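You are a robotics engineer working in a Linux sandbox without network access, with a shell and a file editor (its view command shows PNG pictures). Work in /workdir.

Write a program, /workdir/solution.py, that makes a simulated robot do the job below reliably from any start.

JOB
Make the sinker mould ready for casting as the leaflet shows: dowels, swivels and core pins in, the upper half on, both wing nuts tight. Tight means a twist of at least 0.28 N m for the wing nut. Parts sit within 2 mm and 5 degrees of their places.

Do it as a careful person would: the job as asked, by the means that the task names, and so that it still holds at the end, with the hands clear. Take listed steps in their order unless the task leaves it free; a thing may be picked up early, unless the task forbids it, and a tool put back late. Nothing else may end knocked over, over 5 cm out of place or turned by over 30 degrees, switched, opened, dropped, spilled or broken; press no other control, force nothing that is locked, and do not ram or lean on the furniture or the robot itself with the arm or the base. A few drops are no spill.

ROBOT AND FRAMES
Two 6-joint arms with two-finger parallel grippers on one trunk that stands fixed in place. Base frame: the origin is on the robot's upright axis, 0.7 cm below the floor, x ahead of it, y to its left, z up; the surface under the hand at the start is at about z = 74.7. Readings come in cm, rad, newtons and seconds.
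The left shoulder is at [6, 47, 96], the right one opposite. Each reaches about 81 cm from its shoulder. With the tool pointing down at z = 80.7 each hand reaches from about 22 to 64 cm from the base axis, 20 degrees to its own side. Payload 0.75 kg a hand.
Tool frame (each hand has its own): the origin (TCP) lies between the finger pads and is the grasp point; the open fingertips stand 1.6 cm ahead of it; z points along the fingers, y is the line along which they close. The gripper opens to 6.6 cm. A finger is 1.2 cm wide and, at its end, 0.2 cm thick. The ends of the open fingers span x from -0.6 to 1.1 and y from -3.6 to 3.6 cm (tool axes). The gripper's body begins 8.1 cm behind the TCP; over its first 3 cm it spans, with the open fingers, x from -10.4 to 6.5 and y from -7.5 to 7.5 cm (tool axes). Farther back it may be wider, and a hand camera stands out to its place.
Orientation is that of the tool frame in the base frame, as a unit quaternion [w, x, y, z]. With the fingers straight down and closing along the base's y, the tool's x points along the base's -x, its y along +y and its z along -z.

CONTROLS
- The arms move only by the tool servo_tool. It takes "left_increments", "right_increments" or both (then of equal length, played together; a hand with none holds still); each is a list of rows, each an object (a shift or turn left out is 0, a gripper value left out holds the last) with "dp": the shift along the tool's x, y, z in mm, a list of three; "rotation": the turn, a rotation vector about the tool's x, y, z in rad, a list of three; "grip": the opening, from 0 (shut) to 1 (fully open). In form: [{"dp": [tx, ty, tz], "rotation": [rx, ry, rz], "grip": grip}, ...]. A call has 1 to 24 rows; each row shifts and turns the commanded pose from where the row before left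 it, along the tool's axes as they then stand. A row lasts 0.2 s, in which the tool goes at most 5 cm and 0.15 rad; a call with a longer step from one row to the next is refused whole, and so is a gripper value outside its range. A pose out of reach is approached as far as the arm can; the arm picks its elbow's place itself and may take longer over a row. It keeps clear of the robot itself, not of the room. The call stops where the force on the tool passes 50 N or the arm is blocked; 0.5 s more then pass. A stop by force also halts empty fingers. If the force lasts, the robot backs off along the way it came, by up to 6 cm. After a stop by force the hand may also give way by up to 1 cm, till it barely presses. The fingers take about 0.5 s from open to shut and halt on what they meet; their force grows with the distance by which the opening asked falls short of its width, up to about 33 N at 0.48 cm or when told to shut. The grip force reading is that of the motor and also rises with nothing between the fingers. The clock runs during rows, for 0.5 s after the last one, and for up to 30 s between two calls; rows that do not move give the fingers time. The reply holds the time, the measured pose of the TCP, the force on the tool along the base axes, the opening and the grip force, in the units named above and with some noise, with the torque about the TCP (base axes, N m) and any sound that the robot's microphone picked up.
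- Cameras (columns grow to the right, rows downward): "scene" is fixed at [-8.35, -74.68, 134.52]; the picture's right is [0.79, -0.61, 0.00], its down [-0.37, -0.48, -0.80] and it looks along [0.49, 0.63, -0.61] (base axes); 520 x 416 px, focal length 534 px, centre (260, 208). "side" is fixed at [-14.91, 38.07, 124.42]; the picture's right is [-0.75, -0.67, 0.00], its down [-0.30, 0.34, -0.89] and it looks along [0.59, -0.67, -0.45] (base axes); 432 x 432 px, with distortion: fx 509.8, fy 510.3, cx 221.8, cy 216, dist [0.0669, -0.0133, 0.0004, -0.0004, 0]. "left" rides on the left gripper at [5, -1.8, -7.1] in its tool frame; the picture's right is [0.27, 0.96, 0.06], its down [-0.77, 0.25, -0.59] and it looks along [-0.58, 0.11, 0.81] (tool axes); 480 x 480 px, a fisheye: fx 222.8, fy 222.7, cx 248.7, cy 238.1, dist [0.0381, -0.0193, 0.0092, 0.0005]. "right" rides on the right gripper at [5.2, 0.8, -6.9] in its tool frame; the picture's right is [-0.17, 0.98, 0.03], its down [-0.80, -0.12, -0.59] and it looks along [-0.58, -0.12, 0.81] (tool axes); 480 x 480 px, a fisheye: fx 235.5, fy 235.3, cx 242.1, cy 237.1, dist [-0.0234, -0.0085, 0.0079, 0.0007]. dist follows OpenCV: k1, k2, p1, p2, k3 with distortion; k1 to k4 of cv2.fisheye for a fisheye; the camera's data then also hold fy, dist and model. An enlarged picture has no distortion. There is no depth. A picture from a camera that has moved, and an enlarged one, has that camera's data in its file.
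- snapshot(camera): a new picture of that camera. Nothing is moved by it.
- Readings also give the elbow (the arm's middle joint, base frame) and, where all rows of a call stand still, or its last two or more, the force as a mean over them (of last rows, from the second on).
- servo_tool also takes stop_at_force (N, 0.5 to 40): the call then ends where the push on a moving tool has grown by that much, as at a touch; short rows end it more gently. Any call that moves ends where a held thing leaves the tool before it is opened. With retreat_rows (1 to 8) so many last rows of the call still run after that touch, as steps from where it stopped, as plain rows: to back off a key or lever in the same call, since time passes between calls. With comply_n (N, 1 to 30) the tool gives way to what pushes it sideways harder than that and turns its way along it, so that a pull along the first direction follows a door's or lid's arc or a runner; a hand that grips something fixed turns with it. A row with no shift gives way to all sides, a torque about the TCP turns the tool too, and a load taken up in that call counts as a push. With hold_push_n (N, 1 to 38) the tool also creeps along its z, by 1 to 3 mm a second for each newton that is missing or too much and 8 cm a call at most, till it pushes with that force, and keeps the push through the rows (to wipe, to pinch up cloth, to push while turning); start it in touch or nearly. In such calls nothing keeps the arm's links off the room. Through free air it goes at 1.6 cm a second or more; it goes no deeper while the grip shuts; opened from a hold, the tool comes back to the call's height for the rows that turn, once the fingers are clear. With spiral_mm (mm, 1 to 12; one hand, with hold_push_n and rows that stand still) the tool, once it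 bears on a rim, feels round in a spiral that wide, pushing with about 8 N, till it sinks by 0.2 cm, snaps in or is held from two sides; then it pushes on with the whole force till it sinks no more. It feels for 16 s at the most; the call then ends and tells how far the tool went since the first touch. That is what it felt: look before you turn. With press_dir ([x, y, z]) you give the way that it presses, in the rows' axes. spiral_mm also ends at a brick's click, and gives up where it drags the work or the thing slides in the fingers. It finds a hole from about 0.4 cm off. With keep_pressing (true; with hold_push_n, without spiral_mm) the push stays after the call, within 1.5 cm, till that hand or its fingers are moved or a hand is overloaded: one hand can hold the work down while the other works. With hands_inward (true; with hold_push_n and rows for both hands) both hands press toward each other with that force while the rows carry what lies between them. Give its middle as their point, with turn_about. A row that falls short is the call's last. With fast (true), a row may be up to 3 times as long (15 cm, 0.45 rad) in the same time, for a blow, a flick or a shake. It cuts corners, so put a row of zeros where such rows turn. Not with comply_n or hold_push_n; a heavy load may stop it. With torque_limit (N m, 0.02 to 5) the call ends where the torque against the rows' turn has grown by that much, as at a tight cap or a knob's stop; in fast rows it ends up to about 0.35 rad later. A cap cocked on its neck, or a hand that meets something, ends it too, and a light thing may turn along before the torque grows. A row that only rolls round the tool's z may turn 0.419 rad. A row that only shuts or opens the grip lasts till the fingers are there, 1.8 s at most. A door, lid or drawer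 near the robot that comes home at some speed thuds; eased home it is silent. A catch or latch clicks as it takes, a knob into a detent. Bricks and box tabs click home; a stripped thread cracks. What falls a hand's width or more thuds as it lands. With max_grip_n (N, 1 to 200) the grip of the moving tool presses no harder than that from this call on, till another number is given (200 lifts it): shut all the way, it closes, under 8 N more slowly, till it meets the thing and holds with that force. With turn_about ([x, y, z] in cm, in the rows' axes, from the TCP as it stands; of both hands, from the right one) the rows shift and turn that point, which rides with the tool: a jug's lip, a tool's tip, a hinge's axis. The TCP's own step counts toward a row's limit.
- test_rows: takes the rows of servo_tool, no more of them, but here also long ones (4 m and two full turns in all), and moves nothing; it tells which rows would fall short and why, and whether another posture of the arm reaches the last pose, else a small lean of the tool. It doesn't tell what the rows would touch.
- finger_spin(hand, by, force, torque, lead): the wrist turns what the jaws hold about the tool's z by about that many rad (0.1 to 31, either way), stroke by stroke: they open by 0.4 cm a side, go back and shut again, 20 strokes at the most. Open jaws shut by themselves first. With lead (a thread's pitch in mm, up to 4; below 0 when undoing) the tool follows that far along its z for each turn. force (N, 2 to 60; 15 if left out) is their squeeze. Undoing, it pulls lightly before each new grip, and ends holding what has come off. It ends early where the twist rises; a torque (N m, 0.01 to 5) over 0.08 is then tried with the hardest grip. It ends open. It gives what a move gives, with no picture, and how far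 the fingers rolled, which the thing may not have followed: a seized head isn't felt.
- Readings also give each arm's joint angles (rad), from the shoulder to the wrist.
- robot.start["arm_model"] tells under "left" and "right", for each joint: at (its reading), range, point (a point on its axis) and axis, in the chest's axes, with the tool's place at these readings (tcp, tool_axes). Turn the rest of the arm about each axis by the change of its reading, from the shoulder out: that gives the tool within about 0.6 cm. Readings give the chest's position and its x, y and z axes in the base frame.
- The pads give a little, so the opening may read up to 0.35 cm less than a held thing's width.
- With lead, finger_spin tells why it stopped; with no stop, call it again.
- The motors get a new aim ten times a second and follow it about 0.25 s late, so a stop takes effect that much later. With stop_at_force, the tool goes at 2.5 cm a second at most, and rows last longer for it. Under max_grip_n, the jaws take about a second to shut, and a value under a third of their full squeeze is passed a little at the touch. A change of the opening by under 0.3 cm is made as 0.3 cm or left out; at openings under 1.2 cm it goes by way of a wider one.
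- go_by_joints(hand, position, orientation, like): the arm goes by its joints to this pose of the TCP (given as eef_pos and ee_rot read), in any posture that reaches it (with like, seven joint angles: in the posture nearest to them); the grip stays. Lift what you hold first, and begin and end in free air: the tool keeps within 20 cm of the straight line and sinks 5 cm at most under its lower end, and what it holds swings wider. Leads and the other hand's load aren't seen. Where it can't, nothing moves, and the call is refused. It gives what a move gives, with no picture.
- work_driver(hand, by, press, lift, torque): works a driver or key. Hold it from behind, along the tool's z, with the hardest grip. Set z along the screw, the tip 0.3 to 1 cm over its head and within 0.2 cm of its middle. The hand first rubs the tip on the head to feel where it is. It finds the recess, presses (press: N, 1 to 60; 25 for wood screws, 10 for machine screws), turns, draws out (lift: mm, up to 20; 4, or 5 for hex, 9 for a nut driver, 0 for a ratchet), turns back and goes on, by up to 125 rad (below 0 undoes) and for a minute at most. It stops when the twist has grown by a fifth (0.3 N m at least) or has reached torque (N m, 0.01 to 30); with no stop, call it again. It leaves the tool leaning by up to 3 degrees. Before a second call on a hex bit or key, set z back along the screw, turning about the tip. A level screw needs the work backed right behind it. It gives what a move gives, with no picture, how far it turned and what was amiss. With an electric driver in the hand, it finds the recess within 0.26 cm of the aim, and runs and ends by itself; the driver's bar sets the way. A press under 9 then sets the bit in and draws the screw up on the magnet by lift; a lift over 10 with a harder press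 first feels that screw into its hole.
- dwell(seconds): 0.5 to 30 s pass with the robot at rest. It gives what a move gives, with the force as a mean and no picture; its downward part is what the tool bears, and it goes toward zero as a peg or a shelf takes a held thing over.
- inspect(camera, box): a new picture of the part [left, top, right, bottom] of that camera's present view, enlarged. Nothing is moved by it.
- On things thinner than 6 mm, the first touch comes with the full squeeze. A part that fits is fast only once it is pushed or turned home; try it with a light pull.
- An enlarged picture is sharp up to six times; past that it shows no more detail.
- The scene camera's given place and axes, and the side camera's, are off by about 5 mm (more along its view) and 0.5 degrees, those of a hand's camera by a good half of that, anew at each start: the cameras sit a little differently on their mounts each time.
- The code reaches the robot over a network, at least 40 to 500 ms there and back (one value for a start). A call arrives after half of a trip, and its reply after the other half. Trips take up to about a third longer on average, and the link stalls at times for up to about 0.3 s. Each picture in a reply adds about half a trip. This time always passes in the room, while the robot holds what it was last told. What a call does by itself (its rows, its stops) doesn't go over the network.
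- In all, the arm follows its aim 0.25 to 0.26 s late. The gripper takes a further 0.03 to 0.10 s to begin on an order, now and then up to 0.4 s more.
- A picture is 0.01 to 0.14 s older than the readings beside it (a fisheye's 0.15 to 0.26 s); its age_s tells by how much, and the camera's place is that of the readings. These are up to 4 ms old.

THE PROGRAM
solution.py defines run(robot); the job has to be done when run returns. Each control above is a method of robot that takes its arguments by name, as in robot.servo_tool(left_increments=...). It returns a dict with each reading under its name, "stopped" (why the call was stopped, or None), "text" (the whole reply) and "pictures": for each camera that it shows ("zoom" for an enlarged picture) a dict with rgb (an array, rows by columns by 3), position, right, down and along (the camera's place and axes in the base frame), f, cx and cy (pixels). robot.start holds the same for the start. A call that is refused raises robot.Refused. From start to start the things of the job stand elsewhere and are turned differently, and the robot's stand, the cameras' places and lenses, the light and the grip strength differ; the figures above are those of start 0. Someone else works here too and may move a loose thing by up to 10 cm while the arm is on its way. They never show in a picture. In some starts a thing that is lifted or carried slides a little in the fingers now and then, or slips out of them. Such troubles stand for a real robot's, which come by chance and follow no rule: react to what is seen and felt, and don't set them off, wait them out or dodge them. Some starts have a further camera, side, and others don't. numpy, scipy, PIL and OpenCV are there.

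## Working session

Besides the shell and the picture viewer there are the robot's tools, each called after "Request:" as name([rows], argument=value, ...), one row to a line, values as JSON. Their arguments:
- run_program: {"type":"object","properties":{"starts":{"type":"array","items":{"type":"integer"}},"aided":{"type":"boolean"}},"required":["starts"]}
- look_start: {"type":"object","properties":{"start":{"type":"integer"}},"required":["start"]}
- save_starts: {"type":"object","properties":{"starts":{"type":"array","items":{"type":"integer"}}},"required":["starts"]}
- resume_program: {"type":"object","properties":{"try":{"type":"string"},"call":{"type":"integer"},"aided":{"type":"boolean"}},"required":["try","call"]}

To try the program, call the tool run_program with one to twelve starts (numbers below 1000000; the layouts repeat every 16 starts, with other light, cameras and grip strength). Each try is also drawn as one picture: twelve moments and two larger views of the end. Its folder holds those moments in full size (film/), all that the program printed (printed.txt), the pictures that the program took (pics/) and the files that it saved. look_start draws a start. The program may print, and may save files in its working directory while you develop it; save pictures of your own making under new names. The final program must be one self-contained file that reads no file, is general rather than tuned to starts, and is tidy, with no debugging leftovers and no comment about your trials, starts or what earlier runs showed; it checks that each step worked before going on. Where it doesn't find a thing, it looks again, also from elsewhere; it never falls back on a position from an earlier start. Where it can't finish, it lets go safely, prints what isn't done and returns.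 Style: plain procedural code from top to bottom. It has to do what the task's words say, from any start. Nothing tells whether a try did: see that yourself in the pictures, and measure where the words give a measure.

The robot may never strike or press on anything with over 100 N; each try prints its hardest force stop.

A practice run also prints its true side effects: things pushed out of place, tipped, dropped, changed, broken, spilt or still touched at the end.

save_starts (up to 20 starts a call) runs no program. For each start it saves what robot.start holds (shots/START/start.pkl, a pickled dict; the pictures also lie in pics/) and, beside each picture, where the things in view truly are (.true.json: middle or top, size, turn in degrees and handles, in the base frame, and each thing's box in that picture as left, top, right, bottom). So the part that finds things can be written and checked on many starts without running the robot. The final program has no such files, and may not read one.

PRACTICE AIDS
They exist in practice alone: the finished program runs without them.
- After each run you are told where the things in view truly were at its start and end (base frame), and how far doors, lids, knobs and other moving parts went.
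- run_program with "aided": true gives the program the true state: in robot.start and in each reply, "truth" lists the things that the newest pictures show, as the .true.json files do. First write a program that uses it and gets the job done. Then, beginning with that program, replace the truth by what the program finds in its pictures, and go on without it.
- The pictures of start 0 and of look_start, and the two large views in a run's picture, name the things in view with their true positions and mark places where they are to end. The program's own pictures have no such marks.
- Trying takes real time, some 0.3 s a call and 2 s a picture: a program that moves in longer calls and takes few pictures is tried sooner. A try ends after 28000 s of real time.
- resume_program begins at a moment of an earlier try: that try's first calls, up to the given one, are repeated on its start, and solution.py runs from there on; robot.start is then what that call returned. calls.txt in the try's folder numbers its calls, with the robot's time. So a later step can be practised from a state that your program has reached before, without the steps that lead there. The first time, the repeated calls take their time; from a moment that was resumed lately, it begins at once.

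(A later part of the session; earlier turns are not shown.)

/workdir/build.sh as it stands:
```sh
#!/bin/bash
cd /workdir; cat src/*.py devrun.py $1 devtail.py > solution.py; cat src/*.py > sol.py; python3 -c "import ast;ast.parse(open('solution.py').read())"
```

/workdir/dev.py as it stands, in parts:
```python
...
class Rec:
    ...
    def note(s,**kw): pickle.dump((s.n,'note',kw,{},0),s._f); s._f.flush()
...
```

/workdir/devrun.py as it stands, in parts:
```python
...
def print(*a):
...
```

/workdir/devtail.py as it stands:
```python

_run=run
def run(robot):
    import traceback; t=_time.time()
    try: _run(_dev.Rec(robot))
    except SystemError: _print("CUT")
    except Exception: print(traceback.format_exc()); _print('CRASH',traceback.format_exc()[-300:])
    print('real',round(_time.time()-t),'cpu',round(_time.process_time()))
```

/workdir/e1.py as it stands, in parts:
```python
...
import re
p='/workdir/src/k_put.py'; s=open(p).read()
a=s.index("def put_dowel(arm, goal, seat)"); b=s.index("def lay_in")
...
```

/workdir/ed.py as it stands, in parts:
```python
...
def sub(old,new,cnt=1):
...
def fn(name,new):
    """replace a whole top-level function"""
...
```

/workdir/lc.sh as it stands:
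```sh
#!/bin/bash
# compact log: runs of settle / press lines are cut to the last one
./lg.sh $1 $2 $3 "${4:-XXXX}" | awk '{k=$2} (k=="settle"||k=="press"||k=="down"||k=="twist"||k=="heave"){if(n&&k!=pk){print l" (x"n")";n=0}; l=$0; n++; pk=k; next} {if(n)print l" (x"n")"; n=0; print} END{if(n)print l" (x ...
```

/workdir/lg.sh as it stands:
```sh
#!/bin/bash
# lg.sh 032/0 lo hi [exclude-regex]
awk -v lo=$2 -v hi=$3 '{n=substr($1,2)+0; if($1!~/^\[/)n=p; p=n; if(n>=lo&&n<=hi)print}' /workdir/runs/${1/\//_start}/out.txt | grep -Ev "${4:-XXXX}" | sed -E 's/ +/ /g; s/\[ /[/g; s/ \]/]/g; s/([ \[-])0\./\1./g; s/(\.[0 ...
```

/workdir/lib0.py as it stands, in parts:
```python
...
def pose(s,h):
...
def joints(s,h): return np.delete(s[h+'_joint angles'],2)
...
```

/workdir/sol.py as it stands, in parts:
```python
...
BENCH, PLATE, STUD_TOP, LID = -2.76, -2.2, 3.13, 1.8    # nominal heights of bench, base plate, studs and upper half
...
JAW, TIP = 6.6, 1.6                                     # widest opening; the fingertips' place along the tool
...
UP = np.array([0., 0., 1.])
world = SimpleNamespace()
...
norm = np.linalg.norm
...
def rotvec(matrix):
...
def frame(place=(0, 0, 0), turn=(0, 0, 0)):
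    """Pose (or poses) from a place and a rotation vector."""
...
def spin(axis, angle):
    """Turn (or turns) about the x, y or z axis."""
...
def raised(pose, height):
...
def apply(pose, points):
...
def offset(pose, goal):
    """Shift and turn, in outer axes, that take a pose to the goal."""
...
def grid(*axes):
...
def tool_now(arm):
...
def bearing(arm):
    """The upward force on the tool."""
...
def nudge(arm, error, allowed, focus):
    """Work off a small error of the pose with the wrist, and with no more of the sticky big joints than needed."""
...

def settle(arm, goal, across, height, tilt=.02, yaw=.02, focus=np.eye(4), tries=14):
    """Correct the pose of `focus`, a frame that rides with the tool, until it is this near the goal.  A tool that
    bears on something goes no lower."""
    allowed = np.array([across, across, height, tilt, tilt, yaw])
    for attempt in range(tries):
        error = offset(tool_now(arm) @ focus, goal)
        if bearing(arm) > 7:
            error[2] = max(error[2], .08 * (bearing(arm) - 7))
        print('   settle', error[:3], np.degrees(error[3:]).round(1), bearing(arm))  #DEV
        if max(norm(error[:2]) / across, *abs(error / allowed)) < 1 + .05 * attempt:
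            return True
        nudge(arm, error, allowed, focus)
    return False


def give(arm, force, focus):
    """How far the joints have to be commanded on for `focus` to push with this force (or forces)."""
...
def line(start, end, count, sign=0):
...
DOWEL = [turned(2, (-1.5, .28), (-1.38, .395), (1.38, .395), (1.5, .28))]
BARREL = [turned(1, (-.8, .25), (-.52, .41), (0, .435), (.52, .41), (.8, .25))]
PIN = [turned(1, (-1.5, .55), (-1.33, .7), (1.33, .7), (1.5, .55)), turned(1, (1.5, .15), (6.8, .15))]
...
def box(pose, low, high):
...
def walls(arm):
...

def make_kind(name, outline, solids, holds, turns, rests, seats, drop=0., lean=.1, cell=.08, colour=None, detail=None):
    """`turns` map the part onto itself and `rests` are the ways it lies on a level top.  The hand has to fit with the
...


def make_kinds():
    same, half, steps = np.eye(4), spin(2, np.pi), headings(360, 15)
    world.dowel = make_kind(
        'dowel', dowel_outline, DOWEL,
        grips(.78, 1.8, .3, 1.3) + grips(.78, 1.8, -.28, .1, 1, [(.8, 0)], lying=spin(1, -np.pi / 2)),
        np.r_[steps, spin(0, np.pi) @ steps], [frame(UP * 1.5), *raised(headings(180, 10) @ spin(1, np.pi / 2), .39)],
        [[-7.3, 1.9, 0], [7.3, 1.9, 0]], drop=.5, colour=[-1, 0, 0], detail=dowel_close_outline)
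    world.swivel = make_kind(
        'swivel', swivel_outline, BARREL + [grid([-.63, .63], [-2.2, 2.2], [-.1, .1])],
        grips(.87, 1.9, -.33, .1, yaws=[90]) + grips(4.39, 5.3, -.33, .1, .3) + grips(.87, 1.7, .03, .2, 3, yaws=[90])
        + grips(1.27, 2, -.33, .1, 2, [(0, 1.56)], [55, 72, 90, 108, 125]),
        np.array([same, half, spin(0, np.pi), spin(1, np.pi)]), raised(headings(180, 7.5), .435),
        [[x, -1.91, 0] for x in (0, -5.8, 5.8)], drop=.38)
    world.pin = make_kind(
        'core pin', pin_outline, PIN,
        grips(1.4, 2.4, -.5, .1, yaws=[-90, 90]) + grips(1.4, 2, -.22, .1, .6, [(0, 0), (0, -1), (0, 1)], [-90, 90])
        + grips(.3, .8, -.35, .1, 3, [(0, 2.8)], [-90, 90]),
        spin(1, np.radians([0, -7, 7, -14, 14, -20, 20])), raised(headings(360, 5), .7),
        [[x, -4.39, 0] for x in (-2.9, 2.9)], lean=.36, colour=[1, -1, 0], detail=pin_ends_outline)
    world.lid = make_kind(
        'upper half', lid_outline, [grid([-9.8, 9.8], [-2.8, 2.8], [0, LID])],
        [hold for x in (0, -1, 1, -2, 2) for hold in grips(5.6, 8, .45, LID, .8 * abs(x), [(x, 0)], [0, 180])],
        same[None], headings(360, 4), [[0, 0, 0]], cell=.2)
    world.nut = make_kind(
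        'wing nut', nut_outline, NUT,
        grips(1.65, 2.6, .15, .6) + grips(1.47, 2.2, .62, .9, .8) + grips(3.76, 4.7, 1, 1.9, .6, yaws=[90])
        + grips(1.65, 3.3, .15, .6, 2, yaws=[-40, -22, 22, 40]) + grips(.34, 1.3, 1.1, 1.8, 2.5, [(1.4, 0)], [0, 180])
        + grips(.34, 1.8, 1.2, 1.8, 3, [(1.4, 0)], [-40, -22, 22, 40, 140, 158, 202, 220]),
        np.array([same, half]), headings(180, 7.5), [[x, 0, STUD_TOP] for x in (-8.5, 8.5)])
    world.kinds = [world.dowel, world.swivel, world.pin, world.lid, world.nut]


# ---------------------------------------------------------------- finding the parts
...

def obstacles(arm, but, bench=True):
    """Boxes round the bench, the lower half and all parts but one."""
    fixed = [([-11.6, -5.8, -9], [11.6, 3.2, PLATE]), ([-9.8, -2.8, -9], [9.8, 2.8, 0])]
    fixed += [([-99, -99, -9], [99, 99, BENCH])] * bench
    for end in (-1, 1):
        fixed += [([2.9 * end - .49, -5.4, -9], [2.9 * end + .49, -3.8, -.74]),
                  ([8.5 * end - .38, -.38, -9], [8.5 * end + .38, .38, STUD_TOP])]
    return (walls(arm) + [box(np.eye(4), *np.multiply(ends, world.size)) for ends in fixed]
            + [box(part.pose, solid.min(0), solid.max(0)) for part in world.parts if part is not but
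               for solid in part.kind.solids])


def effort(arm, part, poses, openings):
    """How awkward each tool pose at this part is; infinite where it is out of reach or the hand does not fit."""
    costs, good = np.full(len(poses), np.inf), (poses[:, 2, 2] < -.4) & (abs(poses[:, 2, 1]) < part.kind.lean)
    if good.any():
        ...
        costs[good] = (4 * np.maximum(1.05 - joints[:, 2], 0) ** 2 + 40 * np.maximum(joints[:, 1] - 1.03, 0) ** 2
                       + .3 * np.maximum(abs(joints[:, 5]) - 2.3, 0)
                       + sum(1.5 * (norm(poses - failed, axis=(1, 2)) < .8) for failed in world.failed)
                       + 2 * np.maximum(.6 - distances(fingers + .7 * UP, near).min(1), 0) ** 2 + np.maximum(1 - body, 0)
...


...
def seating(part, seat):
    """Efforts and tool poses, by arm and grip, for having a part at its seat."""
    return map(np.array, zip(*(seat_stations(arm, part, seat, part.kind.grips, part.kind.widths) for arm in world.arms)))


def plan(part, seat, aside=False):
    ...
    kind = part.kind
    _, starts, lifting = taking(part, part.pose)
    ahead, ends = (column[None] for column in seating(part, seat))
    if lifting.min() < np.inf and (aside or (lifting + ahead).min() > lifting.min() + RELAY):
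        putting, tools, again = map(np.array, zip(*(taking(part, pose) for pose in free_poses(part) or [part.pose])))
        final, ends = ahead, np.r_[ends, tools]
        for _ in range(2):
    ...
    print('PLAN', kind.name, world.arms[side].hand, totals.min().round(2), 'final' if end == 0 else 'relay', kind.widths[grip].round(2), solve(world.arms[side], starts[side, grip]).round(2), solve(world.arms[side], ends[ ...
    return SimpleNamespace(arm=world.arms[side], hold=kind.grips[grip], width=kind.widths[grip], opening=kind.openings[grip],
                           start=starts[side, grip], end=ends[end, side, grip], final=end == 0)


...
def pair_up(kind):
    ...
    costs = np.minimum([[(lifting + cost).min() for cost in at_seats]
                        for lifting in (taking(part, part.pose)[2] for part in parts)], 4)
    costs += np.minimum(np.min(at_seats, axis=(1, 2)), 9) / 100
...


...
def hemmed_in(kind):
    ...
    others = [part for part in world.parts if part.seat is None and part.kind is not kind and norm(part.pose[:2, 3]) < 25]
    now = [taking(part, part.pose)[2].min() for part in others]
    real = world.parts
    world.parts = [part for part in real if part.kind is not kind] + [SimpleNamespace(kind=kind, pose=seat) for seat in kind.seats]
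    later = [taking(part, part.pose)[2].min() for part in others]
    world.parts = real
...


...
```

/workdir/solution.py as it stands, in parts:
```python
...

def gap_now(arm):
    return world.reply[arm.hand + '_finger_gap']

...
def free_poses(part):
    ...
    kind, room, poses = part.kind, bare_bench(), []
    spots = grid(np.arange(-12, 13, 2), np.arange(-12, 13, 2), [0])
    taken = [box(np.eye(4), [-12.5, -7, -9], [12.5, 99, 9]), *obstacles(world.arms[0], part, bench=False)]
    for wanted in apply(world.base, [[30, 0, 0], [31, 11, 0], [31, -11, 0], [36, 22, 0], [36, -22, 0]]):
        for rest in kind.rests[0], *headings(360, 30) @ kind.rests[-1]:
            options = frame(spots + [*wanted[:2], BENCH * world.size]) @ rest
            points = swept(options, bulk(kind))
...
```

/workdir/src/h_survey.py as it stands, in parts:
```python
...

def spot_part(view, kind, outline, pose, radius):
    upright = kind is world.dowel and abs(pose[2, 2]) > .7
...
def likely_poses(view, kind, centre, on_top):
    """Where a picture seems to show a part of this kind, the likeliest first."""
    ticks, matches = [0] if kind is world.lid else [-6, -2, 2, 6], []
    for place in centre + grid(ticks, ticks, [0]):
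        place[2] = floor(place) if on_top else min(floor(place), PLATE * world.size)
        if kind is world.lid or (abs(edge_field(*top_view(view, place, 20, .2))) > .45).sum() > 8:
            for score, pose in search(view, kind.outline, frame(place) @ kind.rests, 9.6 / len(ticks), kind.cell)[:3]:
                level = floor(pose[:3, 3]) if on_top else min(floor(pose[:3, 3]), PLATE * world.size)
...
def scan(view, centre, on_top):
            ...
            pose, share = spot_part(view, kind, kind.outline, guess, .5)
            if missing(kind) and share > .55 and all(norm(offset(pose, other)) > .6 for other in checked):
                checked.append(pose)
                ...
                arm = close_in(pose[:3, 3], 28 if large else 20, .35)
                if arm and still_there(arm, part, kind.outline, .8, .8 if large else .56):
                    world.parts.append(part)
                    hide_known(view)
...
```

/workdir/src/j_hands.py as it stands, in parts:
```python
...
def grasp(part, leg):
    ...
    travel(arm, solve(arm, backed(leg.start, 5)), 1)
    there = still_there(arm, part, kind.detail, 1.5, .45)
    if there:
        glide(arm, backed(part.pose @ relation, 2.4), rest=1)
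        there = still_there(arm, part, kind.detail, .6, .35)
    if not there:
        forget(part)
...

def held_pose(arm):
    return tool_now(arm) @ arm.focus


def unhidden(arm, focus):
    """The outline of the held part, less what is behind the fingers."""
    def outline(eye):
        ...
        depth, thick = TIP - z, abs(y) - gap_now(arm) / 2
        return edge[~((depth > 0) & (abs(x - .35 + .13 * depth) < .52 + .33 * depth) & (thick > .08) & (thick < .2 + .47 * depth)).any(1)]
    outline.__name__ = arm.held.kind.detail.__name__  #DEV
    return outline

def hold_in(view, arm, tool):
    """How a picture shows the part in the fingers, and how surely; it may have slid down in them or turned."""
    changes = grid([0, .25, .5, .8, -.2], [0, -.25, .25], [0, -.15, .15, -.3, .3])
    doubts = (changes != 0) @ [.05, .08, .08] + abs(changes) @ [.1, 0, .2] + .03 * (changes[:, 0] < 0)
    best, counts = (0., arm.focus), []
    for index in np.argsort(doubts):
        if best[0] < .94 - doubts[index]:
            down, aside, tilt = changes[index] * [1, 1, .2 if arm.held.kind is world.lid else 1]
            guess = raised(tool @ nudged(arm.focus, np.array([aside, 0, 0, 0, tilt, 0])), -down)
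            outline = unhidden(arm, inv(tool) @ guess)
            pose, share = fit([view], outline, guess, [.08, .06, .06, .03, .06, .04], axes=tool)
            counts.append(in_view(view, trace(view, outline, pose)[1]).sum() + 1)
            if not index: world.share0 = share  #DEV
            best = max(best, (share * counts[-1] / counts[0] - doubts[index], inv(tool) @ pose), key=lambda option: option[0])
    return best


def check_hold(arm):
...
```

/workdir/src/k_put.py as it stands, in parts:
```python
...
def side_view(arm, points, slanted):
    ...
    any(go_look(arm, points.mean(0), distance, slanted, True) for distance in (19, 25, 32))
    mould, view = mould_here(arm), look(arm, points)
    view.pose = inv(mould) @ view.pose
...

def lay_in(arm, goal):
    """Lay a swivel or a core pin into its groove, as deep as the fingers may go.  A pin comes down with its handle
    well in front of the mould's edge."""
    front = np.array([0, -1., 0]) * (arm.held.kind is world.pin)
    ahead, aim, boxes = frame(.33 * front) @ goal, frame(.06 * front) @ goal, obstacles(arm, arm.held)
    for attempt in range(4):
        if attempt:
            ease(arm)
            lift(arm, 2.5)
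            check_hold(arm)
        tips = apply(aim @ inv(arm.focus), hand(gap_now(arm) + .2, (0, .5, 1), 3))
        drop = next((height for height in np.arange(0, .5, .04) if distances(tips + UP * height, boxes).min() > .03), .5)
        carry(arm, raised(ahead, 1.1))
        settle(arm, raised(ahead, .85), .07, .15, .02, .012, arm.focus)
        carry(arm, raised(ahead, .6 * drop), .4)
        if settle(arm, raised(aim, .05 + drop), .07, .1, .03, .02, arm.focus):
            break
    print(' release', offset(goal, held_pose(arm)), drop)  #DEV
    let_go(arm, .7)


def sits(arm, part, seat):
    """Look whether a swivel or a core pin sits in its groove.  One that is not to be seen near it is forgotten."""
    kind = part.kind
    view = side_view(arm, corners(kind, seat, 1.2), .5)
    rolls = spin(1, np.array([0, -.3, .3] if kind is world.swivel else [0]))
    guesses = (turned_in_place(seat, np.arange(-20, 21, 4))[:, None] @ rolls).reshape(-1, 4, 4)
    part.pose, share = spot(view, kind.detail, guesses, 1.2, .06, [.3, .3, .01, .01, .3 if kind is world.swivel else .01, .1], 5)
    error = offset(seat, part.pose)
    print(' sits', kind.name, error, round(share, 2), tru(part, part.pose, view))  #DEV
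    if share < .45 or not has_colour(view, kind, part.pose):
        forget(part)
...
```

```bash
cd /workdir && cat ed.py && python3 - <<'E'
from ed import *
fn('settle','''def settle(arm, goal, across, height, tilt=.02, yaw=.02, focus=np.eye(4), tries=14):
    """Correct the pose of `focus`, a frame that rides with the tool, until it is this near the goal; `across` may be
    given for x and y apart.  A tool that bears on something goes no lower."""
    allowed = np.r_[across * np.ones(2), height, tilt, tilt, yaw]
    for attempt in range(tries):
        error = offset(tool_now(arm) @ focus, goal)
        if bearing(arm) > 7:
            error[2] = max(error[2], .08 * (bearing(arm) - 7))
        print('   settle', error[:3], np.degrees(error[3:]).round(1), bearing(arm))  #DEV
        if max(norm((error / allowed)[:2]), *abs(error / allowed)) < 1 + .05 * attempt:
            return True
        if bearing(arm) > 4 and -height < error[2] < 0:
            error[2] = .03
        nudge(arm, error, allowed, focus)
    return False
''')
fn('grips','''def grips(width, opening, low, high, cost=0., places=((0, 0),), yaws=(0,), lying=np.eye(4), swings=(0,)):
    """Ways to pinch a part from above at these places, with the tool turned by these yaws and tilted about its
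    closing line.  The fingertips reach down to `low`, and the part of the pads under `high` is centred on the place.
    The tool may come askew by `swings`, as the shutting pads turn the part.  Each way has the tool's pose on the part
    before and after shutting, the width, the opening and a cost."""
    pad, found = finger(0, 0, np.linspace(0, 2, 21), 6), []
    for tilt in TILTS:
        points = apply(spin(1, np.pi + tilt), pad)
        lift = low * world.size - points[:, 2].min()
        tool = frame([-points[points[:, 2] + lift < high * world.size, 0].mean(), 0, lift]) @ spin(1, np.pi + tilt)
        for x, y in places:
            for yaw, swing in np.radians(grid(yaws, swings)):
                before, after = lying @ frame([x * world.size, y * world.size, 0]) @ spin(2, [yaw + swing, yaw]) @ tool
                found.append((before, after, width * world.size, min(opening * world.size, JAW), cost + tilt ** 2))
    return found
''')
fn('make_kind','''def make_kind(name, outline, solids, ways, turns, rests, leans, seats, drop=0., sure=.56, cell=.08, colour=None, detail=None):
    """`turns` map the part onto itself, `rests` are the ways it lies on a level top and `leans` the angles about its x
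    and y by which it may lie askew.  The hand has to fit with the part `drop` above its seat.  A part is taken to be
    there if the share `sure` of its outline shows."""
    def sized(pose):
        return frame(pose[:3, 3] * world.size, rotvec(pose))
    before, after, widths, openings, costs = map(np.array, zip(*ways))
    return SimpleNamespace(name=name, outline=outline, solids=[solid * world.size for solid in solids], grips=before,
                           holds=after, widths=widths, openings=openings, costs=costs, turns=turns, drop=drop * world.size,
                           sure=sure, cell=cell, colour=colour, detail=detail or outline, leans=frame(turn=grid(*leans, [0])),
                           rests=[sized(rest) for rest in rests], seats=[sized(frame(seat)) for seat in seats])
''')
fn('make_kinds','''def make_kinds():
    same, half, steps, askew = np.eye(4), spin(2, np.pi), headings(360, 15), [0, -.3, .3]
    world.dowel = make_kind(
        'dowel', dowel_outline, DOWEL,
        grips(.78, 1.8, .3, 1.3) + grips(.78, 1.8, -.28, .1, 1, [(.8, 0)], lying=spin(1, -np.pi / 2)),
        np.r_[steps, spin(0, np.pi) @ steps], [frame(UP * 1.5), *raised(headings(180, 10) @ spin(1, np.pi / 2), .39)],
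        ([0], askew + [-.6, .6]), [[-7.3, 1.9, 0], [7.3, 1.9, 0]], drop=.5, sure=.66, colour=[-1, 0, 0],
        detail=dowel_close_outline)
    world.swivel = make_kind(
        'swivel', swivel_outline, BARREL + [grid([-.63, .63], [-2.2, 2.2], [-.1, .1])],
        grips(.87, 1.9, -.33, .1, yaws=[90]) + grips(4.39, 5.1, -.33, .1, .5) + grips(.87, 1.7, .03, .2, 3, yaws=[90])
        + grips(1.27, 2, -.33, .1, 2, [(0, 1.56)], [55, 72, 90, 108, 125]),
        np.array([same, half, spin(0, np.pi), spin(1, np.pi)]), raised(headings(180, 7.5), .435),
        (askew, askew + [-.75, .75]), [[x, -1.91, 0] for x in (0, -5.8, 5.8)], drop=.38)
    world.pin = make_kind(
        'core pin', pin_outline, PIN,
        grips(1.4, 2.4, -.5, .1, yaws=[-90, 90]) + grips(1.4, 2, -.22, .1, .6, [(0, 0), (0, -1), (0, 1)], [-90, 90])
        + grips(.3, .8, -.35, .1, 3, [(0, 2.8)], [-90, 90]),
        spin(1, np.radians([0, -7, 7, -14, 14, -20, 20])), raised(headings(360, 5), .7),
        (askew + [-.15, .15], [0]), [[x, -4.39, 0] for x in (-2.9, 2.9)], colour=[1, -1, 0], detail=pin_ends_outline)
    world.lid = make_kind(
        'upper half', lid_outline, [grid([-9.8, 9.8], [-2.8, 2.8], [0, LID])],
        [way for x in (0, -1, 1, -2, 2) for way in grips(5.6, 8, .45, LID, .8 * abs(x), [(x, 0)], [0, 180])],
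        same[None], headings(360, 4), (askew, [0, -.1, .1]), [[0, 0, 0]], sure=.8, cell=.2)
    world.nut = make_kind(
        'wing nut', nut_outline, NUT,
        grips(1.65, 2.6, .15, .6) + grips(1.47, 2.2, .62, .9, .8) + grips(3.76, 4.7, 1, 1.9, .6, yaws=[90])
        + grips(1.65, 3.3, .15, .6, 2, yaws=[-40, -22, 22, 40]) + grips(.34, 1.3, 1.1, 1.8, 2.5, [(1.4, 0)], [0, 180])
        + grips(.34, 1.8, 1.2, 1.8, 3, [(1.4, 0)], [0, 180], swings=[-40, -22, 22, 40]),
        np.array([same, half]), headings(180, 7.5), (askew, askew), [[x, 0, STUD_TOP] for x in (-8.5, 8.5)])
    world.kinds = [world.dowel, world.swivel, world.pin, world.lid, world.nut]
''')
fn('obstacles','''def obstacles(arm, but, bench=True):
    """Boxes round the bench, the lower half with its three round hollows, and all parts but one."""
    fixed = [([-11.6, -5.8, -9], [11.6, 3.2, PLATE]), ([-9.8, -2.8, -9], [9.8, 2.8, -.9]),
             ([-9.8, -2.8, -9], [9.8, -.9, 0]), ([-9.8, 1.15, -9], [9.8, 2.8, 0])]
    fixed += [([-99, -99, -9], [99, 99, BENCH])] * bench
    for end in (-1, 1):
        fixed += [([2.9 * end - 1.85, -2.8, -9], [2.9 * end + 1.85, 2.8, 0]),
                  ([8.32 * end - 1.48, -2.8, -9], [8.32 * end + 1.48, 2.8, 0]),
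                  ([2.9 * end - .49, -5.4, -9], [2.9 * end + .49, -3.8, -.74]),
                  ([8.5 * end - .38, -.38, -9], [8.5 * end + .38, .38, STUD_TOP])]
    return (walls(arm) + [box(np.eye(4), *np.multiply(ends, world.size)) for ends in fixed]
            + [box(part.pose, solid.min(0), solid.max(0)) for part in world.parts if part is not but
               for solid in part.kind.solids])
''')
sub("(abs(poses[:, 2, 1]) < part.kind.lean)","(abs(poses[:, 2, 1]) < .36)")
sub("+ .3 * np.maximum(abs(joints[:, 5]) - 2.3, 0)\n","+ .3 * np.maximum(abs(joints[:, 5]) - 2.3, 0) + 12 * poses[:, 2, 1] ** 2\n")
fn('taking','''def reaching(part, pose, grips):
    """Efforts and tool poses, by arm and grip, for having a part that lies at this pose."""
    return map(np.array, zip(*(stations(arm, part, [pose], grips, part.kind.openings) for arm in world.arms)))


def taking(part, pose):
    """Efforts and tool poses, by arm and grip, for lifting a part from this pose."""
    costs, tools = reaching(part, pose, part.kind.grips)
    return costs + part.kind.costs + [[draw_in(arm, part, pose)[0]] for arm in world.arms], tools
''')
sub("seat_stations(arm, part, seat, part.kind.grips, part.kind.widths)","seat_stations(arm, part, seat, part.kind.holds, part.kind.widths)")
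sub("    _, starts, lifting = taking(part, part.pose)\n","    lifting, starts = taking(part, part.pose)\n")
sub("""        putting, tools, again = map(np.array, zip(*(taking(part, pose) for pose in free_poses(part) or [part.pose])))
""","""        spots = free_poses(part) or [part.pose]
        putting, tools = map(np.array, zip(*(reaching(part, pose, kind.holds) for pose in spots)))
        again = np.array([taking(part, pose)[0] for pose in spots])
""")
sub("""    return SimpleNamespace(arm=world.arms[side], hold=kind.grips[grip], width""","""    return SimpleNamespace(arm=world.arms[side], hold=kind.holds[grip], width""")
sub("for lifting in (taking(part, part.pose)[2] for part in parts)]","for lifting in (taking(part, part.pose)[0] for part in parts)]")
sub("now = [taking(part, part.pose)[2].min()","now = [taking(part, part.pose)[0].min()")
sub("later = [taking(part, part.pose)[2].min()","later = [taking(part, part.pose)[0].min()")
E
cat dv.py t6.py | head -80; ls runs/036_start4/*.pkl
```

```text
import glob
def sub(old,new,cnt=1):
    hits=[p for p in glob.glob('/workdir/src/*.py') if old in open(p).read()]
    assert len(hits)==1 and open(hits[0]).read().count(old)==cnt,(hits,old)
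    s=open(hits[0]).read(); open(hits[0],'w').write(s.replace(old,new))
def fn(name,new):
    """replace a whole top-level function"""
    import re
    for p in glob.glob('/workdir/src/*.py'):
        s=open(p).read(); m=re.search(r'^def %s\(.*?(?=\n\n\n|\Z)'%name,s,re.S|re.M)
        if m:
            open(p,'w').write(s[:m.start()]+(new.strip('\n')+s[m.end():] if new.strip() else s[m.end():].lstrip('\n'))); return
    assert 0,name
"""offline helpers"""
import dev,cv2,numpy as np,sol,glob,pickle,sys
from sol import *
from mont import mont
np.set_printoptions(precision=3,suppress=True,linewidth=200)
def views(run):
    L=dev.load(run); pic={e[0]:e[3]['pictures']['zoom'] for e in L if e[1]=='inspect' and 'zoom' in e[3]['pictures']}; out=[]
    for e in L:
        if e[1]=='note' and 'view' in e[2]:
            out.append(SimpleNamespace(n=e[0],pic=pic[e[0]],**e[2]))
    return out
def V(x):
    world.size=x.size; return make_view(x.pic,x.pose,99)
def rect(v,P,hx,hy,k,step=.5):
    xs=np.arange(-hx*k,hx*k)/k; ys=-np.arange(-hy*k,hy*k)/k
    X,Y=np.meshgrid(xs,ys); im=sample(v.rgb,pixels(v,apply(P,np.stack([X,Y,0*X],-1)*world.size)))[:,:,::-1].copy()
    im=(255*(im/255.)**.7).astype(np.uint8); o=im.copy()
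    for g in np.arange(-12,12.01,step):
        c=(255,255,0) if abs(g-round(g))<.01 else (255,128,128)
        cv2.line(o,(int(round((g+hx)*k)),0),(int(round((g+hx)*k)),9999),c,1); cv2.line(o,(0,int(round((hy-g)*k))),(9999,int(round((hy-g)*k))),c,1)
    im=cv2.addWeighted(im,.65,o,.35,0); cv2.circle(im,(int(hx*k),int(hy*k)),3,(0,0,255),-1); return im
def draw(v,items,k=1,text=None,gamma=.8):
    im=cv2.resize((255*(v.rgb[:,:,::-1]/255.)**gamma).astype(np.uint8),None,fx=k,fy=k,interpolation=cv2.INTER_CUBIC)
    for outline,P in items:
        for s in trace(v,outline,P)[1]:
            if abs(s).max()<5000: cv2.circle(im,tuple(int(x) for x in np.round(((s+.5)*k-.5)*4)),4,(0,255,0),-1,cv2.LINE_AA,2)
    if text: cv2.putText(im,text,(4,16),0,.55,(0,0,0),3); cv2.putText(im,text,(4,16),0,.55,(0,255,255),1)
    return im
import json
def load_ck(i,name='sur',pat='01[56]'):
    r=glob.glob(f'runs/{pat}_start{i}')[0]; world.__dict__.clear(); world.__dict__.update(pickle.load(open(glob.glob(r+f'/ck_*_{name}.pkl')[0],'rb'))); return r
def truth(i):
    seen={}
    for f in glob.glob(f'/workdir/shots/{i}/pics/*.true.json')+glob.glob(f'/workdir/shots/{i+16}/pics/*.true.json'):
        for t in json.load(open(f))['things']:
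            if not any(k[0]==t['name'] and norm(np.subtract(k[1],t['centre'])[:2])<2.5 for k in seen): seen[t['name'],tuple(t['centre'])]=t
    A,B=[inv(a.base) for a in world.arms]; W=frame((A[:3,3]+B[:3,3])/2,UP*(yaw_of(A)+yaw_of(B))/2); out=[]
    for t in seen.values():
        P=inv(W)@frame(t['centre'],UP*np.radians(t['yaw'])); P[2,3]=BENCH*world.size; out.append((t['name'],P))
    return out
from t2 import *
ims=[]
for run in sorted(glob.glob('runs/035_start*')):
    L=dev.load(run); fits=allfits(L); A=views(run); full={x.n:x for x in A if x.by=='side_view'}
    X=[x for x in A if x.by=='side' and x.n in fits and fits[x.n][0]['outline']=='dowel_top_outline']
    for a,b in zip(X[::2],X[1::2]):
        hole=np.array([7.3*np.sign(fits[a.n][0]['pose'][0,3]),1.9,0])*a.size; vs=[]
        for x in (a,b):
            v=small(full[x.n],norm(x.pose[:3,3]-hole-1.5*UP)); v.pose=x.pose; vs.append(v)
        middle,s0 = spot(vs[0], dowel_top_outline, [frame(hole + .5 * UP)], .45, .05, [.2, .2, .01, .01, .01, .01]); middle=middle[:3,3]
        pose, share = max((fit(vs, dowel_top_outline, frame(cast(vs[0], middle, height)), [.1, .1, .3, .06, .06, .01]) for height in np.arange(0, 1.4, .12)), key=lambda found: found[1])
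        t=tr(L,full[b.n],pose,'dowel pin'); top=apply(pose,UP*1.5*a.size)
        print(run[5:],b.n,(top-hole).round(2),'%.2f %.2f'%(s0,share),'above home %.2f'%(top[2]-1.6*a.size),t and (t['centre'][2],t['tilt']))
runs/036_start4/ck_165_dow.pkl
runs/036_start4/ck_198_dow.pkl
runs/036_start4/ck_221_dow.pkl
runs/036_start4/ck_255_dow.pkl
runs/036_start4/ck_284_swi.pkl
runs/036_start4/ck_305_swi.pkl
runs/036_start4/ck_308_swi.pkl
runs/036_start4/ck_331_swi.pkl
runs/036_start4/ck_334_swi.pkl
runs/036_start4/ck_359_swi.pkl
runs/036_start4/ck_362_swi.pkl
runs/036_start4/ck_64_cal.pkl
runs/036_start4/log.pkl
```

```bash
cd /workdir && python3 - <<'E'
from ed import *
sub("def make_kind(name, outline, solids, ways, turns, rests, leans, seats, drop=0., sure=.56, cell=.08, colour=None, detail=None):\n",
    "def make_kind(name, outline, solids, ways, turns, rests, leans, seats, fallen=(), drop=0., sure=.56, cell=.08,\n              colour=None, detail=None):\n")
sub('''`rests` are the ways it lies on a level top and `leans` the angles about its x
    and y by which it may lie askew.  The hand has to fit with the part `drop` above its seat.  A part is taken to be
    there if the share `sure` of its outline shows."""''','''`rests` and `fallen` are the ways it lies on a level top, and `leans` the
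    angles about its x and y by which it may lie askew.  The hand has to fit with the part `drop` above its seat.  A
    part is taken to be there if the share `sure` of its outline shows."""''')
sub("rests=[sized(rest) for rest in rests], seats=[sized(frame(seat)) for seat in seats])",
    "rests=[sized(rest) for rest in rests], fallen=[sized(rest) for rest in fallen],\n                           seats=[sized(frame(seat)) for seat in seats])")
sub('''[frame(UP * 1.5), *raised(headings(180, 10) @ spin(1, np.pi / 2), .39)],
        ([0], askew + [-.6, .6]), [[-7.3, 1.9, 0], [7.3, 1.9, 0]], drop=.5, sure=.66, colour=[-1, 0, 0],
''','''[frame(UP * 1.5)], ([0], askew + [-.6, .6]), [[-7.3, 1.9, 0], [7.3, 1.9, 0]],
        raised(headings(180, 10) @ spin(1, np.pi / 2), .39), drop=.5, sure=.66, colour=[-1, 0, 0],
''')
sub('''[0, 180], swings=[-40, -22, 22, 40]),
        np.array([same, half]), headings(180, 7.5), (askew, askew), [[x, 0, STUD_TOP] for x in (-8.5, 8.5)])''',
'''[0, 180], swings=[-40, -22, 22, 40])
        + grips(3.76, 4.7, -.5, .1, 2, [(0, -1.45)], [-90, 90], spin(0, -np.pi / 2)),
        np.array([same, half]), headings(180, 7.5), (askew, askew), [[x, 0, STUD_TOP] for x in (-8.5, 8.5)],
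        raised(headings(360, 10) @ spin(0, 1.65), .82))''')
sub("        for rest in kind.rests[0], *headings(360, 30) @ kind.rests[-1]:\n","        for rest in (headings(360, 30)[:, None] @ rests).reshape(-1, 4, 4):\n")
sub("    spots = grid(np.arange(-12, 13, 2), np.arange(-12, 13, 2), [0])\n","    spots = grid(np.arange(-12, 13, 2), np.arange(-12, 13, 2), [0])\n    rests = kind.rests[:1] + kind.fallen[:int(abs(part.pose[2, 2]) < .7)]\n")
fn('spot_part','''def spot_part(view, kind, outline, pose, radius, swing=4):
    upright = kind is world.dowel and abs(pose[2, 2]) > .95
    pose, share = spot(view, outline, turned_in_place(pose, [0] if upright else np.arange(-swing, swing + 1, 4)), radius,
                       kind.cell, [1, 1, .01, .01, .01, .01 if upright else .2])
    return pose, share * (1 if has_colour(view, kind, pose) else .55)
''')
fn('still_there','''def still_there(arm, part, outline, radius, swing, needed):
    """Look at a part where it should lie, give or take this radius and these degrees, and note its exact pose."""
    view = look(arm, corners(part.kind, part.pose, radius))
    pose, share = spot_part(view, part.kind, outline, part.pose, radius, swing)
    print(' seen', part.kind.name, pose[:3, 3], offset(part.pose, pose), round(share, 2))  #DEV
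    if share > needed:
        part.pose = pose
    return share > needed


def mould_here(arm):
    """Where the mould shows from the arm's present posture."""
    view = look(arm, MOULD_CORNERS[4:] * world.size)
    for solid in arm.held.kind.solids if arm.held else []:
        cover(view, apply(held_pose(arm), solid))
    pose, share = fit([view], closed_outline if floor(UP) else mould_outline, np.eye(4), [.15, .15, .1, .005, .005, .005],
                      (8, 5, 3, 2, 2))
    print(' mould', offset(np.eye(4), pose), round(share, 2))  #DEV
    return pose if share > .6 else np.eye(4)


def side_view(arm, points, slanted):
    """A picture of these points, taken along the mould; if they are near it, the picture is placed by the mould."""
    any(go_look(arm, points.mean(0), distance, slanted, True) for distance in (19, 25, 32))
    mould, view = mould_here(arm) if norm(points.mean(0)) < 12 else np.eye(4), look(arm, points)
    view.pose = inv(mould) @ view.pose
    world.robot.note(view=view.n, pose=view.pose, size=world.size, hand=arm.hand, by='side')  #DEV
    return view


def pinpoint(arm, part):
    """Note the pose of a part that may lie anyhow, by a look from above and one from the side.  Tells whether it shows."""
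    kind, region, spread = part.kind, corners(part.kind, part.pose, 1.5), np.array([.2, .2, .3, .15, .15, .15])
    above = side_view(arm, region, .1)
    found = [spot(above, kind.detail, turned_in_place(part.pose @ lean, np.arange(-20, 21, 4)), 1.2, kind.cell,
                  spread * [1, 1, .1, .3, .3, 1], 2) for lean in kind.leans]
    found = [pose for pose, share in found if share > .45 and has_colour(above, kind, pose)]
    side, best = found and side_view(arm, region, .7), (part.pose, 0.)
    for pose in found:
        raisings = [frame(cast(above, pose[:3, 3], height), rotvec(pose)) for height in pose[2, 3] + np.arange(-1, 2, .125)]
        guess = max(raisings, key=lambda guess: fit([side], kind.detail, guess, spread / 4, (6, 3))[1])
        pose, share = fit([above, side], kind.detail, guess, spread, (8, 5, 3, 2.5, 2.5))
        best = (pose, share) if share > best[1] + .03 else best
    print(' pinpoint', kind.name, best[0][:3, 3], offset(part.pose, best[0]), round(best[1], 2), len(found), tru(part, best[0], above))  #DEV
    if best[1] > .5:
        part.pose = best[0]
    return best[1] > .5
''')
import re
for p,name in (('src/j_hands.py','mould_here'),('src/k_put.py','side_view')):
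    s=open(p).read(); m=re.search(r'^def %s\(.*?\n\n\n'%name,s,re.S|re.M); open(p,'w').write(s[:m.start()]+s[m.end():])
sub('''def held_pose(arm):
    return tool_now(arm) @ arm.focus


''','')
sub('''def gap_now(arm):''','''def held_pose(arm):
    return tool_now(arm) @ arm.focus


def gap_now(arm):''')
sub("frame(place) @ kind.rests, 9.6","frame(place) @ rests, 9.6")
sub("    ticks, matches = [0] if kind is world.lid else [-6, -2, 2, 6], []\n","    ticks, rests, matches = [0] if kind is world.lid else [-6, -2, 2, 6], kind.rests + kind.fallen * on_top, []\n")
sub("            if missing(kind) and share > .55 and","            if missing(kind) and share > (.48 if on_top else .55) and")
sub("                if arm and still_there(arm, part, kind.outline, .8, .8 if large else .56):\n",
"""                if arm and (still_there(arm, part, kind.outline, .8, 4, max(kind.sure, .72 * on_top))
                            or on_top and pinpoint(arm, part)):
""")
sub('''    there = still_there(arm, part, kind.detail, 1.5, .45)
    if there:
        glide(arm, backed(part.pose @ relation, 2.4), rest=1)
        there = still_there(arm, part, kind.detail, .6, .35)
''','''    there = still_there(arm, part, kind.detail, 1.5, 84, .45)
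    if there:
        if norm(offset(leg.start, part.pose @ relation)[3:]) > .2:
            raise Trouble(f'the {kind.name} has turned')
        glide(arm, backed(part.pose @ relation, 2.4), rest=1)
        there = still_there(arm, part, kind.detail, .6, 4, .35)
''')
fn('hold_in','''def hold_in(view, arm, tool):
    """How a picture shows the part in the fingers, and how surely; it may have slid down in them or turned."""
    changes = grid([0, .25, .5, .8, -.2], [0, -.25, .25], [0, -.15, .15, -.3, .3], [0, -.15, .15, -.3, .3])
    changes = changes[(changes != 0).sum(1) < 3] * [1, 1, *[.2 if arm.held.kind is world.lid else 1] * 2]
    doubts = (changes != 0) @ [.05, .08, .08, .1] + abs(changes) @ [.1, 0, .2, .2] + .03 * (changes[:, 0] < 0)
    best, counts = (0., arm.focus), []
    for index in np.argsort(doubts):
        if best[0] < .94 - doubts[index]:
            down, aside, tilt, yaw = changes[index]
            guess = raised(tool @ nudged(arm.focus, np.array([aside, 0, 0, 0, tilt, yaw])), -down)
            outline = unhidden(arm, inv(tool) @ guess)
            pose, share = fit([view], outline, guess, [.08, .06, .06, .03, .06, .04], axes=tool)
            counts.append(in_view(view, trace(view, outline, pose)[1]).sum() + 1)
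            if not index: world.share0 = share  #DEV
            best = max(best, (share * counts[-1] / counts[0] - doubts[index], inv(tool) @ pose), key=lambda option: option[0])
    return best
''')
sub('''        return edge[~((depth > 0) & (abs(x - .35 + .13 * depth) < .52 + .33 * depth) & (thick > .08) & (thick < .2 + .47 * depth)).any(1)]
''','''        hidden = ((depth > 0) & (abs(x - .35 + .13 * depth) < .52 + .33 * depth)
                  & (thick > .08) & (thick < .2 + .47 * depth)).any(1)
        return edge[:1] if hidden.all() else edge[~hidden]
''')
fn('lay_in','''def lay_in(arm, goal):
    """Lay a swivel or a core pin into its groove, as deep as the fingers may go.  A swivel has to be right over the
    groove, or it rolls off its edge.  A pin comes down with its handle well in front of the mould."""
    front = np.array([0, -1., 0]) * (arm.held.kind is world.pin)
    ahead, aim, boxes = frame(.33 * front) @ goal, frame(.05 * front) @ goal, obstacles(arm, arm.held)
    for _ in range(4):
        tips = apply(aim @ inv(arm.focus), hand(gap_now(arm) + .2, (0, .5, 1), 3))
        drop = next((height for height in np.arange(0, .5, .04) if distances(tips + UP * height, boxes).min() > .03), .5)
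        carry(arm, raised(ahead, 1.1))
        settle(arm, raised(ahead, .85), .07, .15, .02, .012, arm.focus)
        carry(arm, raised(ahead, .6 * drop + .1), .4)
        if settle(arm, raised(aim, .06 + drop), .055 if front.any() else (.028, .07), .1, .03, .015, arm.focus):
            print(' release', offset(goal, held_pose(arm)), drop)  #DEV
            return let_go(arm, .7)
        ease(arm)
        lift(arm, 2.5)
        check_hold(arm)
    raise Trouble(f'the {arm.held.kind.name} does not go into its groove')
''')
fn('sits','''def sits(arm, part, seat):
    """Look whether a swivel or a core pin sits in its groove.  One that is not to be seen near it is forgotten."""
    kind, part.pose = part.kind, seat
    if not pinpoint(arm, part):
        forget(part)
        raise Trouble(f'the {kind.name} is not in its groove')
    error = offset(seat, part.pose)
    aside = abs(corners(kind, part.pose) - corners(kind, seat))[:, 0].max()
    return aside < .22 and norm(error[:3] * [1, 1, .7]) < .16 and norm(error[3:] * [1, .6, 1]) < .08
''')
E
sed -i 's/on_top/thorough/g' src/h_survey.py; ./build.sh x7.py; python3 lint.py solution.py | grep -v "shadow\|unused local"; cat x7.py; for s in 4 7 17 12 11 15; do ls runs/036_start$s | grep ck_ | sed 's/ck_//; s/.pkl//' | sort -n | tr '\n' ' '; echo; done
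```

```text
unused ['rep', 'truth0']

def run(robot):
    restore(robot)
    try:
        for kind in world.kinds:
            fill(kind)
        print('The mould is ready for casting.')
    except (Trouble, Stuck) as trouble:
        print('Not done:', trouble)
    for arm in world.arms:
        arm.opening = JAW
        park(arm)
64_cal 165_dow 198_dow 221_dow 255_dow 284_swi 305_swi 308_swi 331_swi 334_swi 359_swi 362_swi 
64_cal 169_dow 187_dow 215_dow 240_dow 276_dow 307_swi 335_swi 338_swi 368_swi 371_swi 398_swi 406_swi 
64_cal 155_dow 183_dow 206_dow 238_dow 266_swi 288_swi 291_swi 313_swi 343_swi 352_swi 510_swi 646_swi 
64_cal 150_dow 175_dow 199_dow 232_dow 261_swi 290_swi 293_swi 328_swi 377_swi 390_swi 491_swi 508_swi 766_swi 922_swi 1081_swi 1251_swi 
61_cal 124_dow 156_dow 188_dow 222_dow 248_swi 272_swi 275_swi 299_swi 302_swi 328_swi 331_cor 357_cor 362_cor 388_cor 415_cor 418_swi 418_upp 421_swi 424_swi 427_cor 430_cor 468_upp 470_win 495_win 574_win 606_win 
63_cal 164_dow 196_dow 221_dow 260_dow 291_swi 311_swi 314_swi 335_swi 338_swi 365_swi 368_cor 390_cor 395_cor 424_cor 429_swi 429_upp 432_swi 435_swi 439_cor 443_cor 497_upp 499_win 535_win 643_win 672_win 692_win 720_win 
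```

```bash
cd /workdir && python3 - <<'E'
from ed import *
fn('sits','''def sits(arm, part, seat):
    """Look whether a swivel or a core pin sits in its groove.  One that is not to be seen near it is forgotten."""
    kind = part.kind
    part.pose = min(part.pose @ kind.turns, key=lambda pose: norm(rotvec(pose)))
    if not pinpoint(arm, part):
        forget(part)
        raise Trouble(f'the {kind.name} is not in its groove')
    error = offset(seat, part.pose) * [1, 1, .7, 1, .6 * (kind is world.swivel), 1]
    print(' sits', kind.name, offset(seat, part.pose))  #DEV
    aside = abs(corners(kind, part.pose) - corners(kind, seat))[:, 0].max()
    return aside < .22 and norm(error[:3]) < .16 and norm(error[3:]) < .08
''')
E
grep -n "LIMIT" dev.py; (echo "_LIM=130"; sed 's/    restore(robot)/    _dev.LIMIT=_LIM; restore(robot)/' x7.py) > x8.py; ./build.sh x8.py
```

```text
3:LIMIT=[1600]
16:            if s.n>LIMIT[0]: raise SystemError('call limit')
```

Request:
resume_program(try="036_start4", call=359, aided=true)

```text
start 4: the program ran to its end; ended at 638 s after 0 calls; force stops 0; side effects: none; picture: runs/037_start4/film.png
truly, at the start (base frame, cm): upper mould half middle [42.2, 12.6, 75.6], turned 2.0 degrees; black dowel pin middle [28.5, 4.1, 76.2], turned 68.0 degrees; black dowel pin middle [48.0, -12.4, 76.8], turned 20.0 degrees; brass swivel middle [57.3, -9.1, 75.2], turned -16.0 degrees; brass swivel middle [36.8, -25.2, 75.2], turned -114.0 degrees; brass swivel middle [49.1, -31.2, 75.2], turned -14.0 degrees; red core pin middle [31.3, -2.0, 75.4], turned 27.0 degrees; red core pin middle [37.1, -15.6, 75.4], turned 164.0 degrees; wing nut middle [42.9, 0.3, 75.7], turned -80.0 degrees; wing nut middle [43.9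, -8.9, 75.7], turned 122.0 degrees; dowel block middle [54.3, -25.6, 75.4], turned -30.0 degrees
truly, at the end (base frame, cm): upper mould half middle [42.2, 12.6, 75.6], turned 2.0 degrees; black dowel pin middle [52.6, 0.2, 77.7], turned -162.0 degrees; black dowel pin middle [53.4, -14.5, 77.7], turned 47.0 degrees; brass swivel middle [48.9, -1.5, 77.5], turned -84.0 degrees; brass swivel middle [49.1, -7.4, 77.5], turned -87.0 degrees; brass swivel middle [49.5, -13.2, 77.5], turned -87.0 degrees; red core pin middle [31.3, -2.0, 75.4], turned 27.0 degrees; red core pin middle [37.1, -15.6, 75.4], turned 164.0 degrees; wing nut middle [42.9, 0.3, 75.7], turned -80.0 degrees; wing nut middle [43.9, -8.9, 75.7], turned 122.0 degrees; silver thumb nut middle [42.2, 48.4, 75.7], turned -49.0 degrees; dowel block middle [54.3, -25.6, 75.4], turned -30.0 degrees; leaflet middle [73.3, -12.0, 88.0], turned -93.0 degrees; silver thumb nut middle [47.3, 50.5, 75.7], turned -123.0 degrees; washer rest middle [53.9, 61.9, 75.4], turned -140.0 degrees; boat reel frame middle [45.0, 83.0, 79.5], turned -87.0 degrees
truly, parts that move: white postal box inner wall turns from 90 (shut) to 0 (open) degrees: -0 at the start, -0 to -0 on the way, -0 at the end; white postal box wall top turns from 90 (shut) to 0 (open) degrees: -0 at the start, -0 to -0 on the way, -0 at the end; white postal box right front ear turns from 90 (shut) to 0 (open) degrees: -0 at the start, -0 to -0 on the way, -0 at the end
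CRASH o_tool(**{arm.hand + '_increments': rows}, **options)
                  ~~~~~~~~~~~~~~~~~~~~~~^^^^^^^^^^^^^^^^^^^^^^^^^^^^^^^^^^^^^^^^^^^^^^^
  File "/workdir/dev.py", line 16, in g
    if s.n>LIMIT[0]: raise SystemError('call limit')
           ~~~~~^^^
TypeError: 'int' object is not subscriptable
```

```bash
cd /workdir; ls runs | tail -1; ./lc.sh 037/4 0 2000 "mould|convey"
```

```text
037_start4
[359] restored /workdir/runs/036_start4/ck_359_swi.pkl .01
[360] Traceback (most recent call last):
 File "solution.py" line 1838 in run
 try: _run(_dev.Rec(robot))
 ~~~~^^^^^^^^^^^^^^^^^
 File "solution.py" line 1827 in run
 fill(kind)
 ~~~~^^^^^^
 File "solution.py" line 1727 in fill
 advance(kind)
 ~~~~~~~^^^^^^
 File "solution.py" line 1706 in advance
 if seat is not None and STEPS[kind.name][2](arms_for(seat[:3 3])[0] part seat):
 ~~~~~~~~~~~~~~~~~~~^^^^^^^^^^^^^^^^^^^^^^^^^^^^^^^^^^^^^^
 File "solution.py" line 1519 in sits
 if not pinpoint(arm part):
 ~~~~~~~~^^^^^^^^^^^
 File "solution.py" line 1010 in pinpoint
 above = side_view(arm region .1)
 File "solution.py" line 1000 in side_view
 any(go_look(arm points.mean(0) distance slanted True) for distance in (19 25 32))
 ~~~^^^^^^^^^^^^^^^^^^^^^^^^^^^^^^^^^^^^^^^^^^^^^^^^^^^^^^^^^^^^^^^^^^^^^^^^^^^^^^^^^^^^
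 File "solution.py" line 1000 in <genexpr>
 any(go_look(arm points.mean(0) distance slanted True) for distance in (19 25 32))
 ~~~~~~~^^^^^^^^^^^^^^^^^^^^^^^^^^^^^^^^^^^^^^^^^^^^^^
 File "solution.py" line 728 in go_look
 travel(arm joints[np.argmin(costs + .15 * norm(joints - joints_now(arm) axis=1))] 1)
 ~~~~~~^^^^^^^^^^^^^^^^^^^^^^^^^^^^^^^^^^^^^^^^^^^^^^^^^^^^^^^^^^^^^^^^^^^^^^^^^^^^^^^^^
 File "solution.py" line 697 in travel
 follow(arm best[1][1:] rest=rest)
 ~~~~~~^^^^^^^^^^^^^^^^^^^^^^^^^^^^^
 File "solution.py" line 227 in follow
 stopped = play(arm np.r_[aims aims[[-1] * rest]] **options)
 File "solution.py" line 202 in play
 world.reply = world.robot.servo_tool(**{arm.hand + _increments: rows} **options)
 ~~~~~~~~~~~~~~~~~~~~~~^^^^^^^^^^^^^^^^^^^^^^^^^^^^^^^^^^^^^^^^^^^^^^^
 File "/workdir/dev.py" line 16 in g
 if s.n>LIMIT[0]: raise SystemError(call limit)
 ~~~~~^^^
TypeError: int object is not subscriptable

[360] real 4 cpu 2
```

```bash
cd /workdir && sed -i 's/_dev.LIMIT=_LIM/_dev.LIMIT[0]=_LIM/' x8.py && ./build.sh x8.py
```

```text
(no output)
```

Request:
resume_program(try="036_start4", call=359, aided=true)

```text
start 4: the program ran to its end; ended at 810 s after 130 calls; force stops 0; side effects: none; picture: runs/038_start4/film.png
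truly, at the start (base frame, cm): upper mould half middle [42.2, 12.6, 75.6], turned 2.0 degrees; black dowel pin middle [28.5, 4.1, 76.2], turned 68.0 degrees; black dowel pin middle [48.0, -12.4, 76.8], turned 20.0 degrees; brass swivel middle [57.3, -9.1, 75.2], turned -16.0 degrees; brass swivel middle [36.8, -25.2, 75.2], turned -114.0 degrees; brass swivel middle [49.1, -31.2, 75.2], turned -14.0 degrees; red core pin middle [31.3, -2.0, 75.4], turned 27.0 degrees; red core pin middle [37.1, -15.6, 75.4], turned 164.0 degrees; wing nut middle [42.9, 0.3, 75.7], turned -80.0 degrees; wing nut middle [43.9, -8.9, 75.7], turned 122.0 degrees; dowel block middle [54.3, -25.6, 75.4], turned -30.0 degrees
truly, at the end (base frame, cm): upper mould half middle [42.2, 12.6, 75.6], turned 2.0 degrees; black dowel pin middle [52.6, 0.2, 77.7], turned -162.0 degrees; black dowel pin middle [53.4, -14.5, 77.7], turned 47.0 degrees; brass swivel middle [48.8, -1.6, 77.5], turned 93.0 degrees; brass swivel middle [49.1, -7.4, 77.5], turned -87.0 degrees; brass swivel middle [49.5, -13.2, 77.5], turned -87.0 degrees; red core pin middle [49.3, -10.3, 77.5], turned -87.0 degrees; red core pin middle [49.1, -4.5, 77.5], turned -86.0 degrees; wing nut middle [42.9, 0.3, 75.7], turned -80.0 degrees; wing nut middle [43.9, -8.9, 75.7], turned 122.0 degrees; dowel block middle [54.3, -25.6, 75.4], turned -30.0 degrees; silver thumb nut middle [42.2, 48.4, 75.7], turned -49.0 degrees; leaflet middle [73.3, -12.0, 88.0], turned -93.0 degrees; silver thumb nut middle [47.3, 50.5, 75.7], turned -123.0 degrees; washer rest middle [53.9, 61.9, 75.4], turned -140.0 degrees; boat reel frame middle [45.0, 83.0, 79.5], turned -87.0 degrees
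CUT
```

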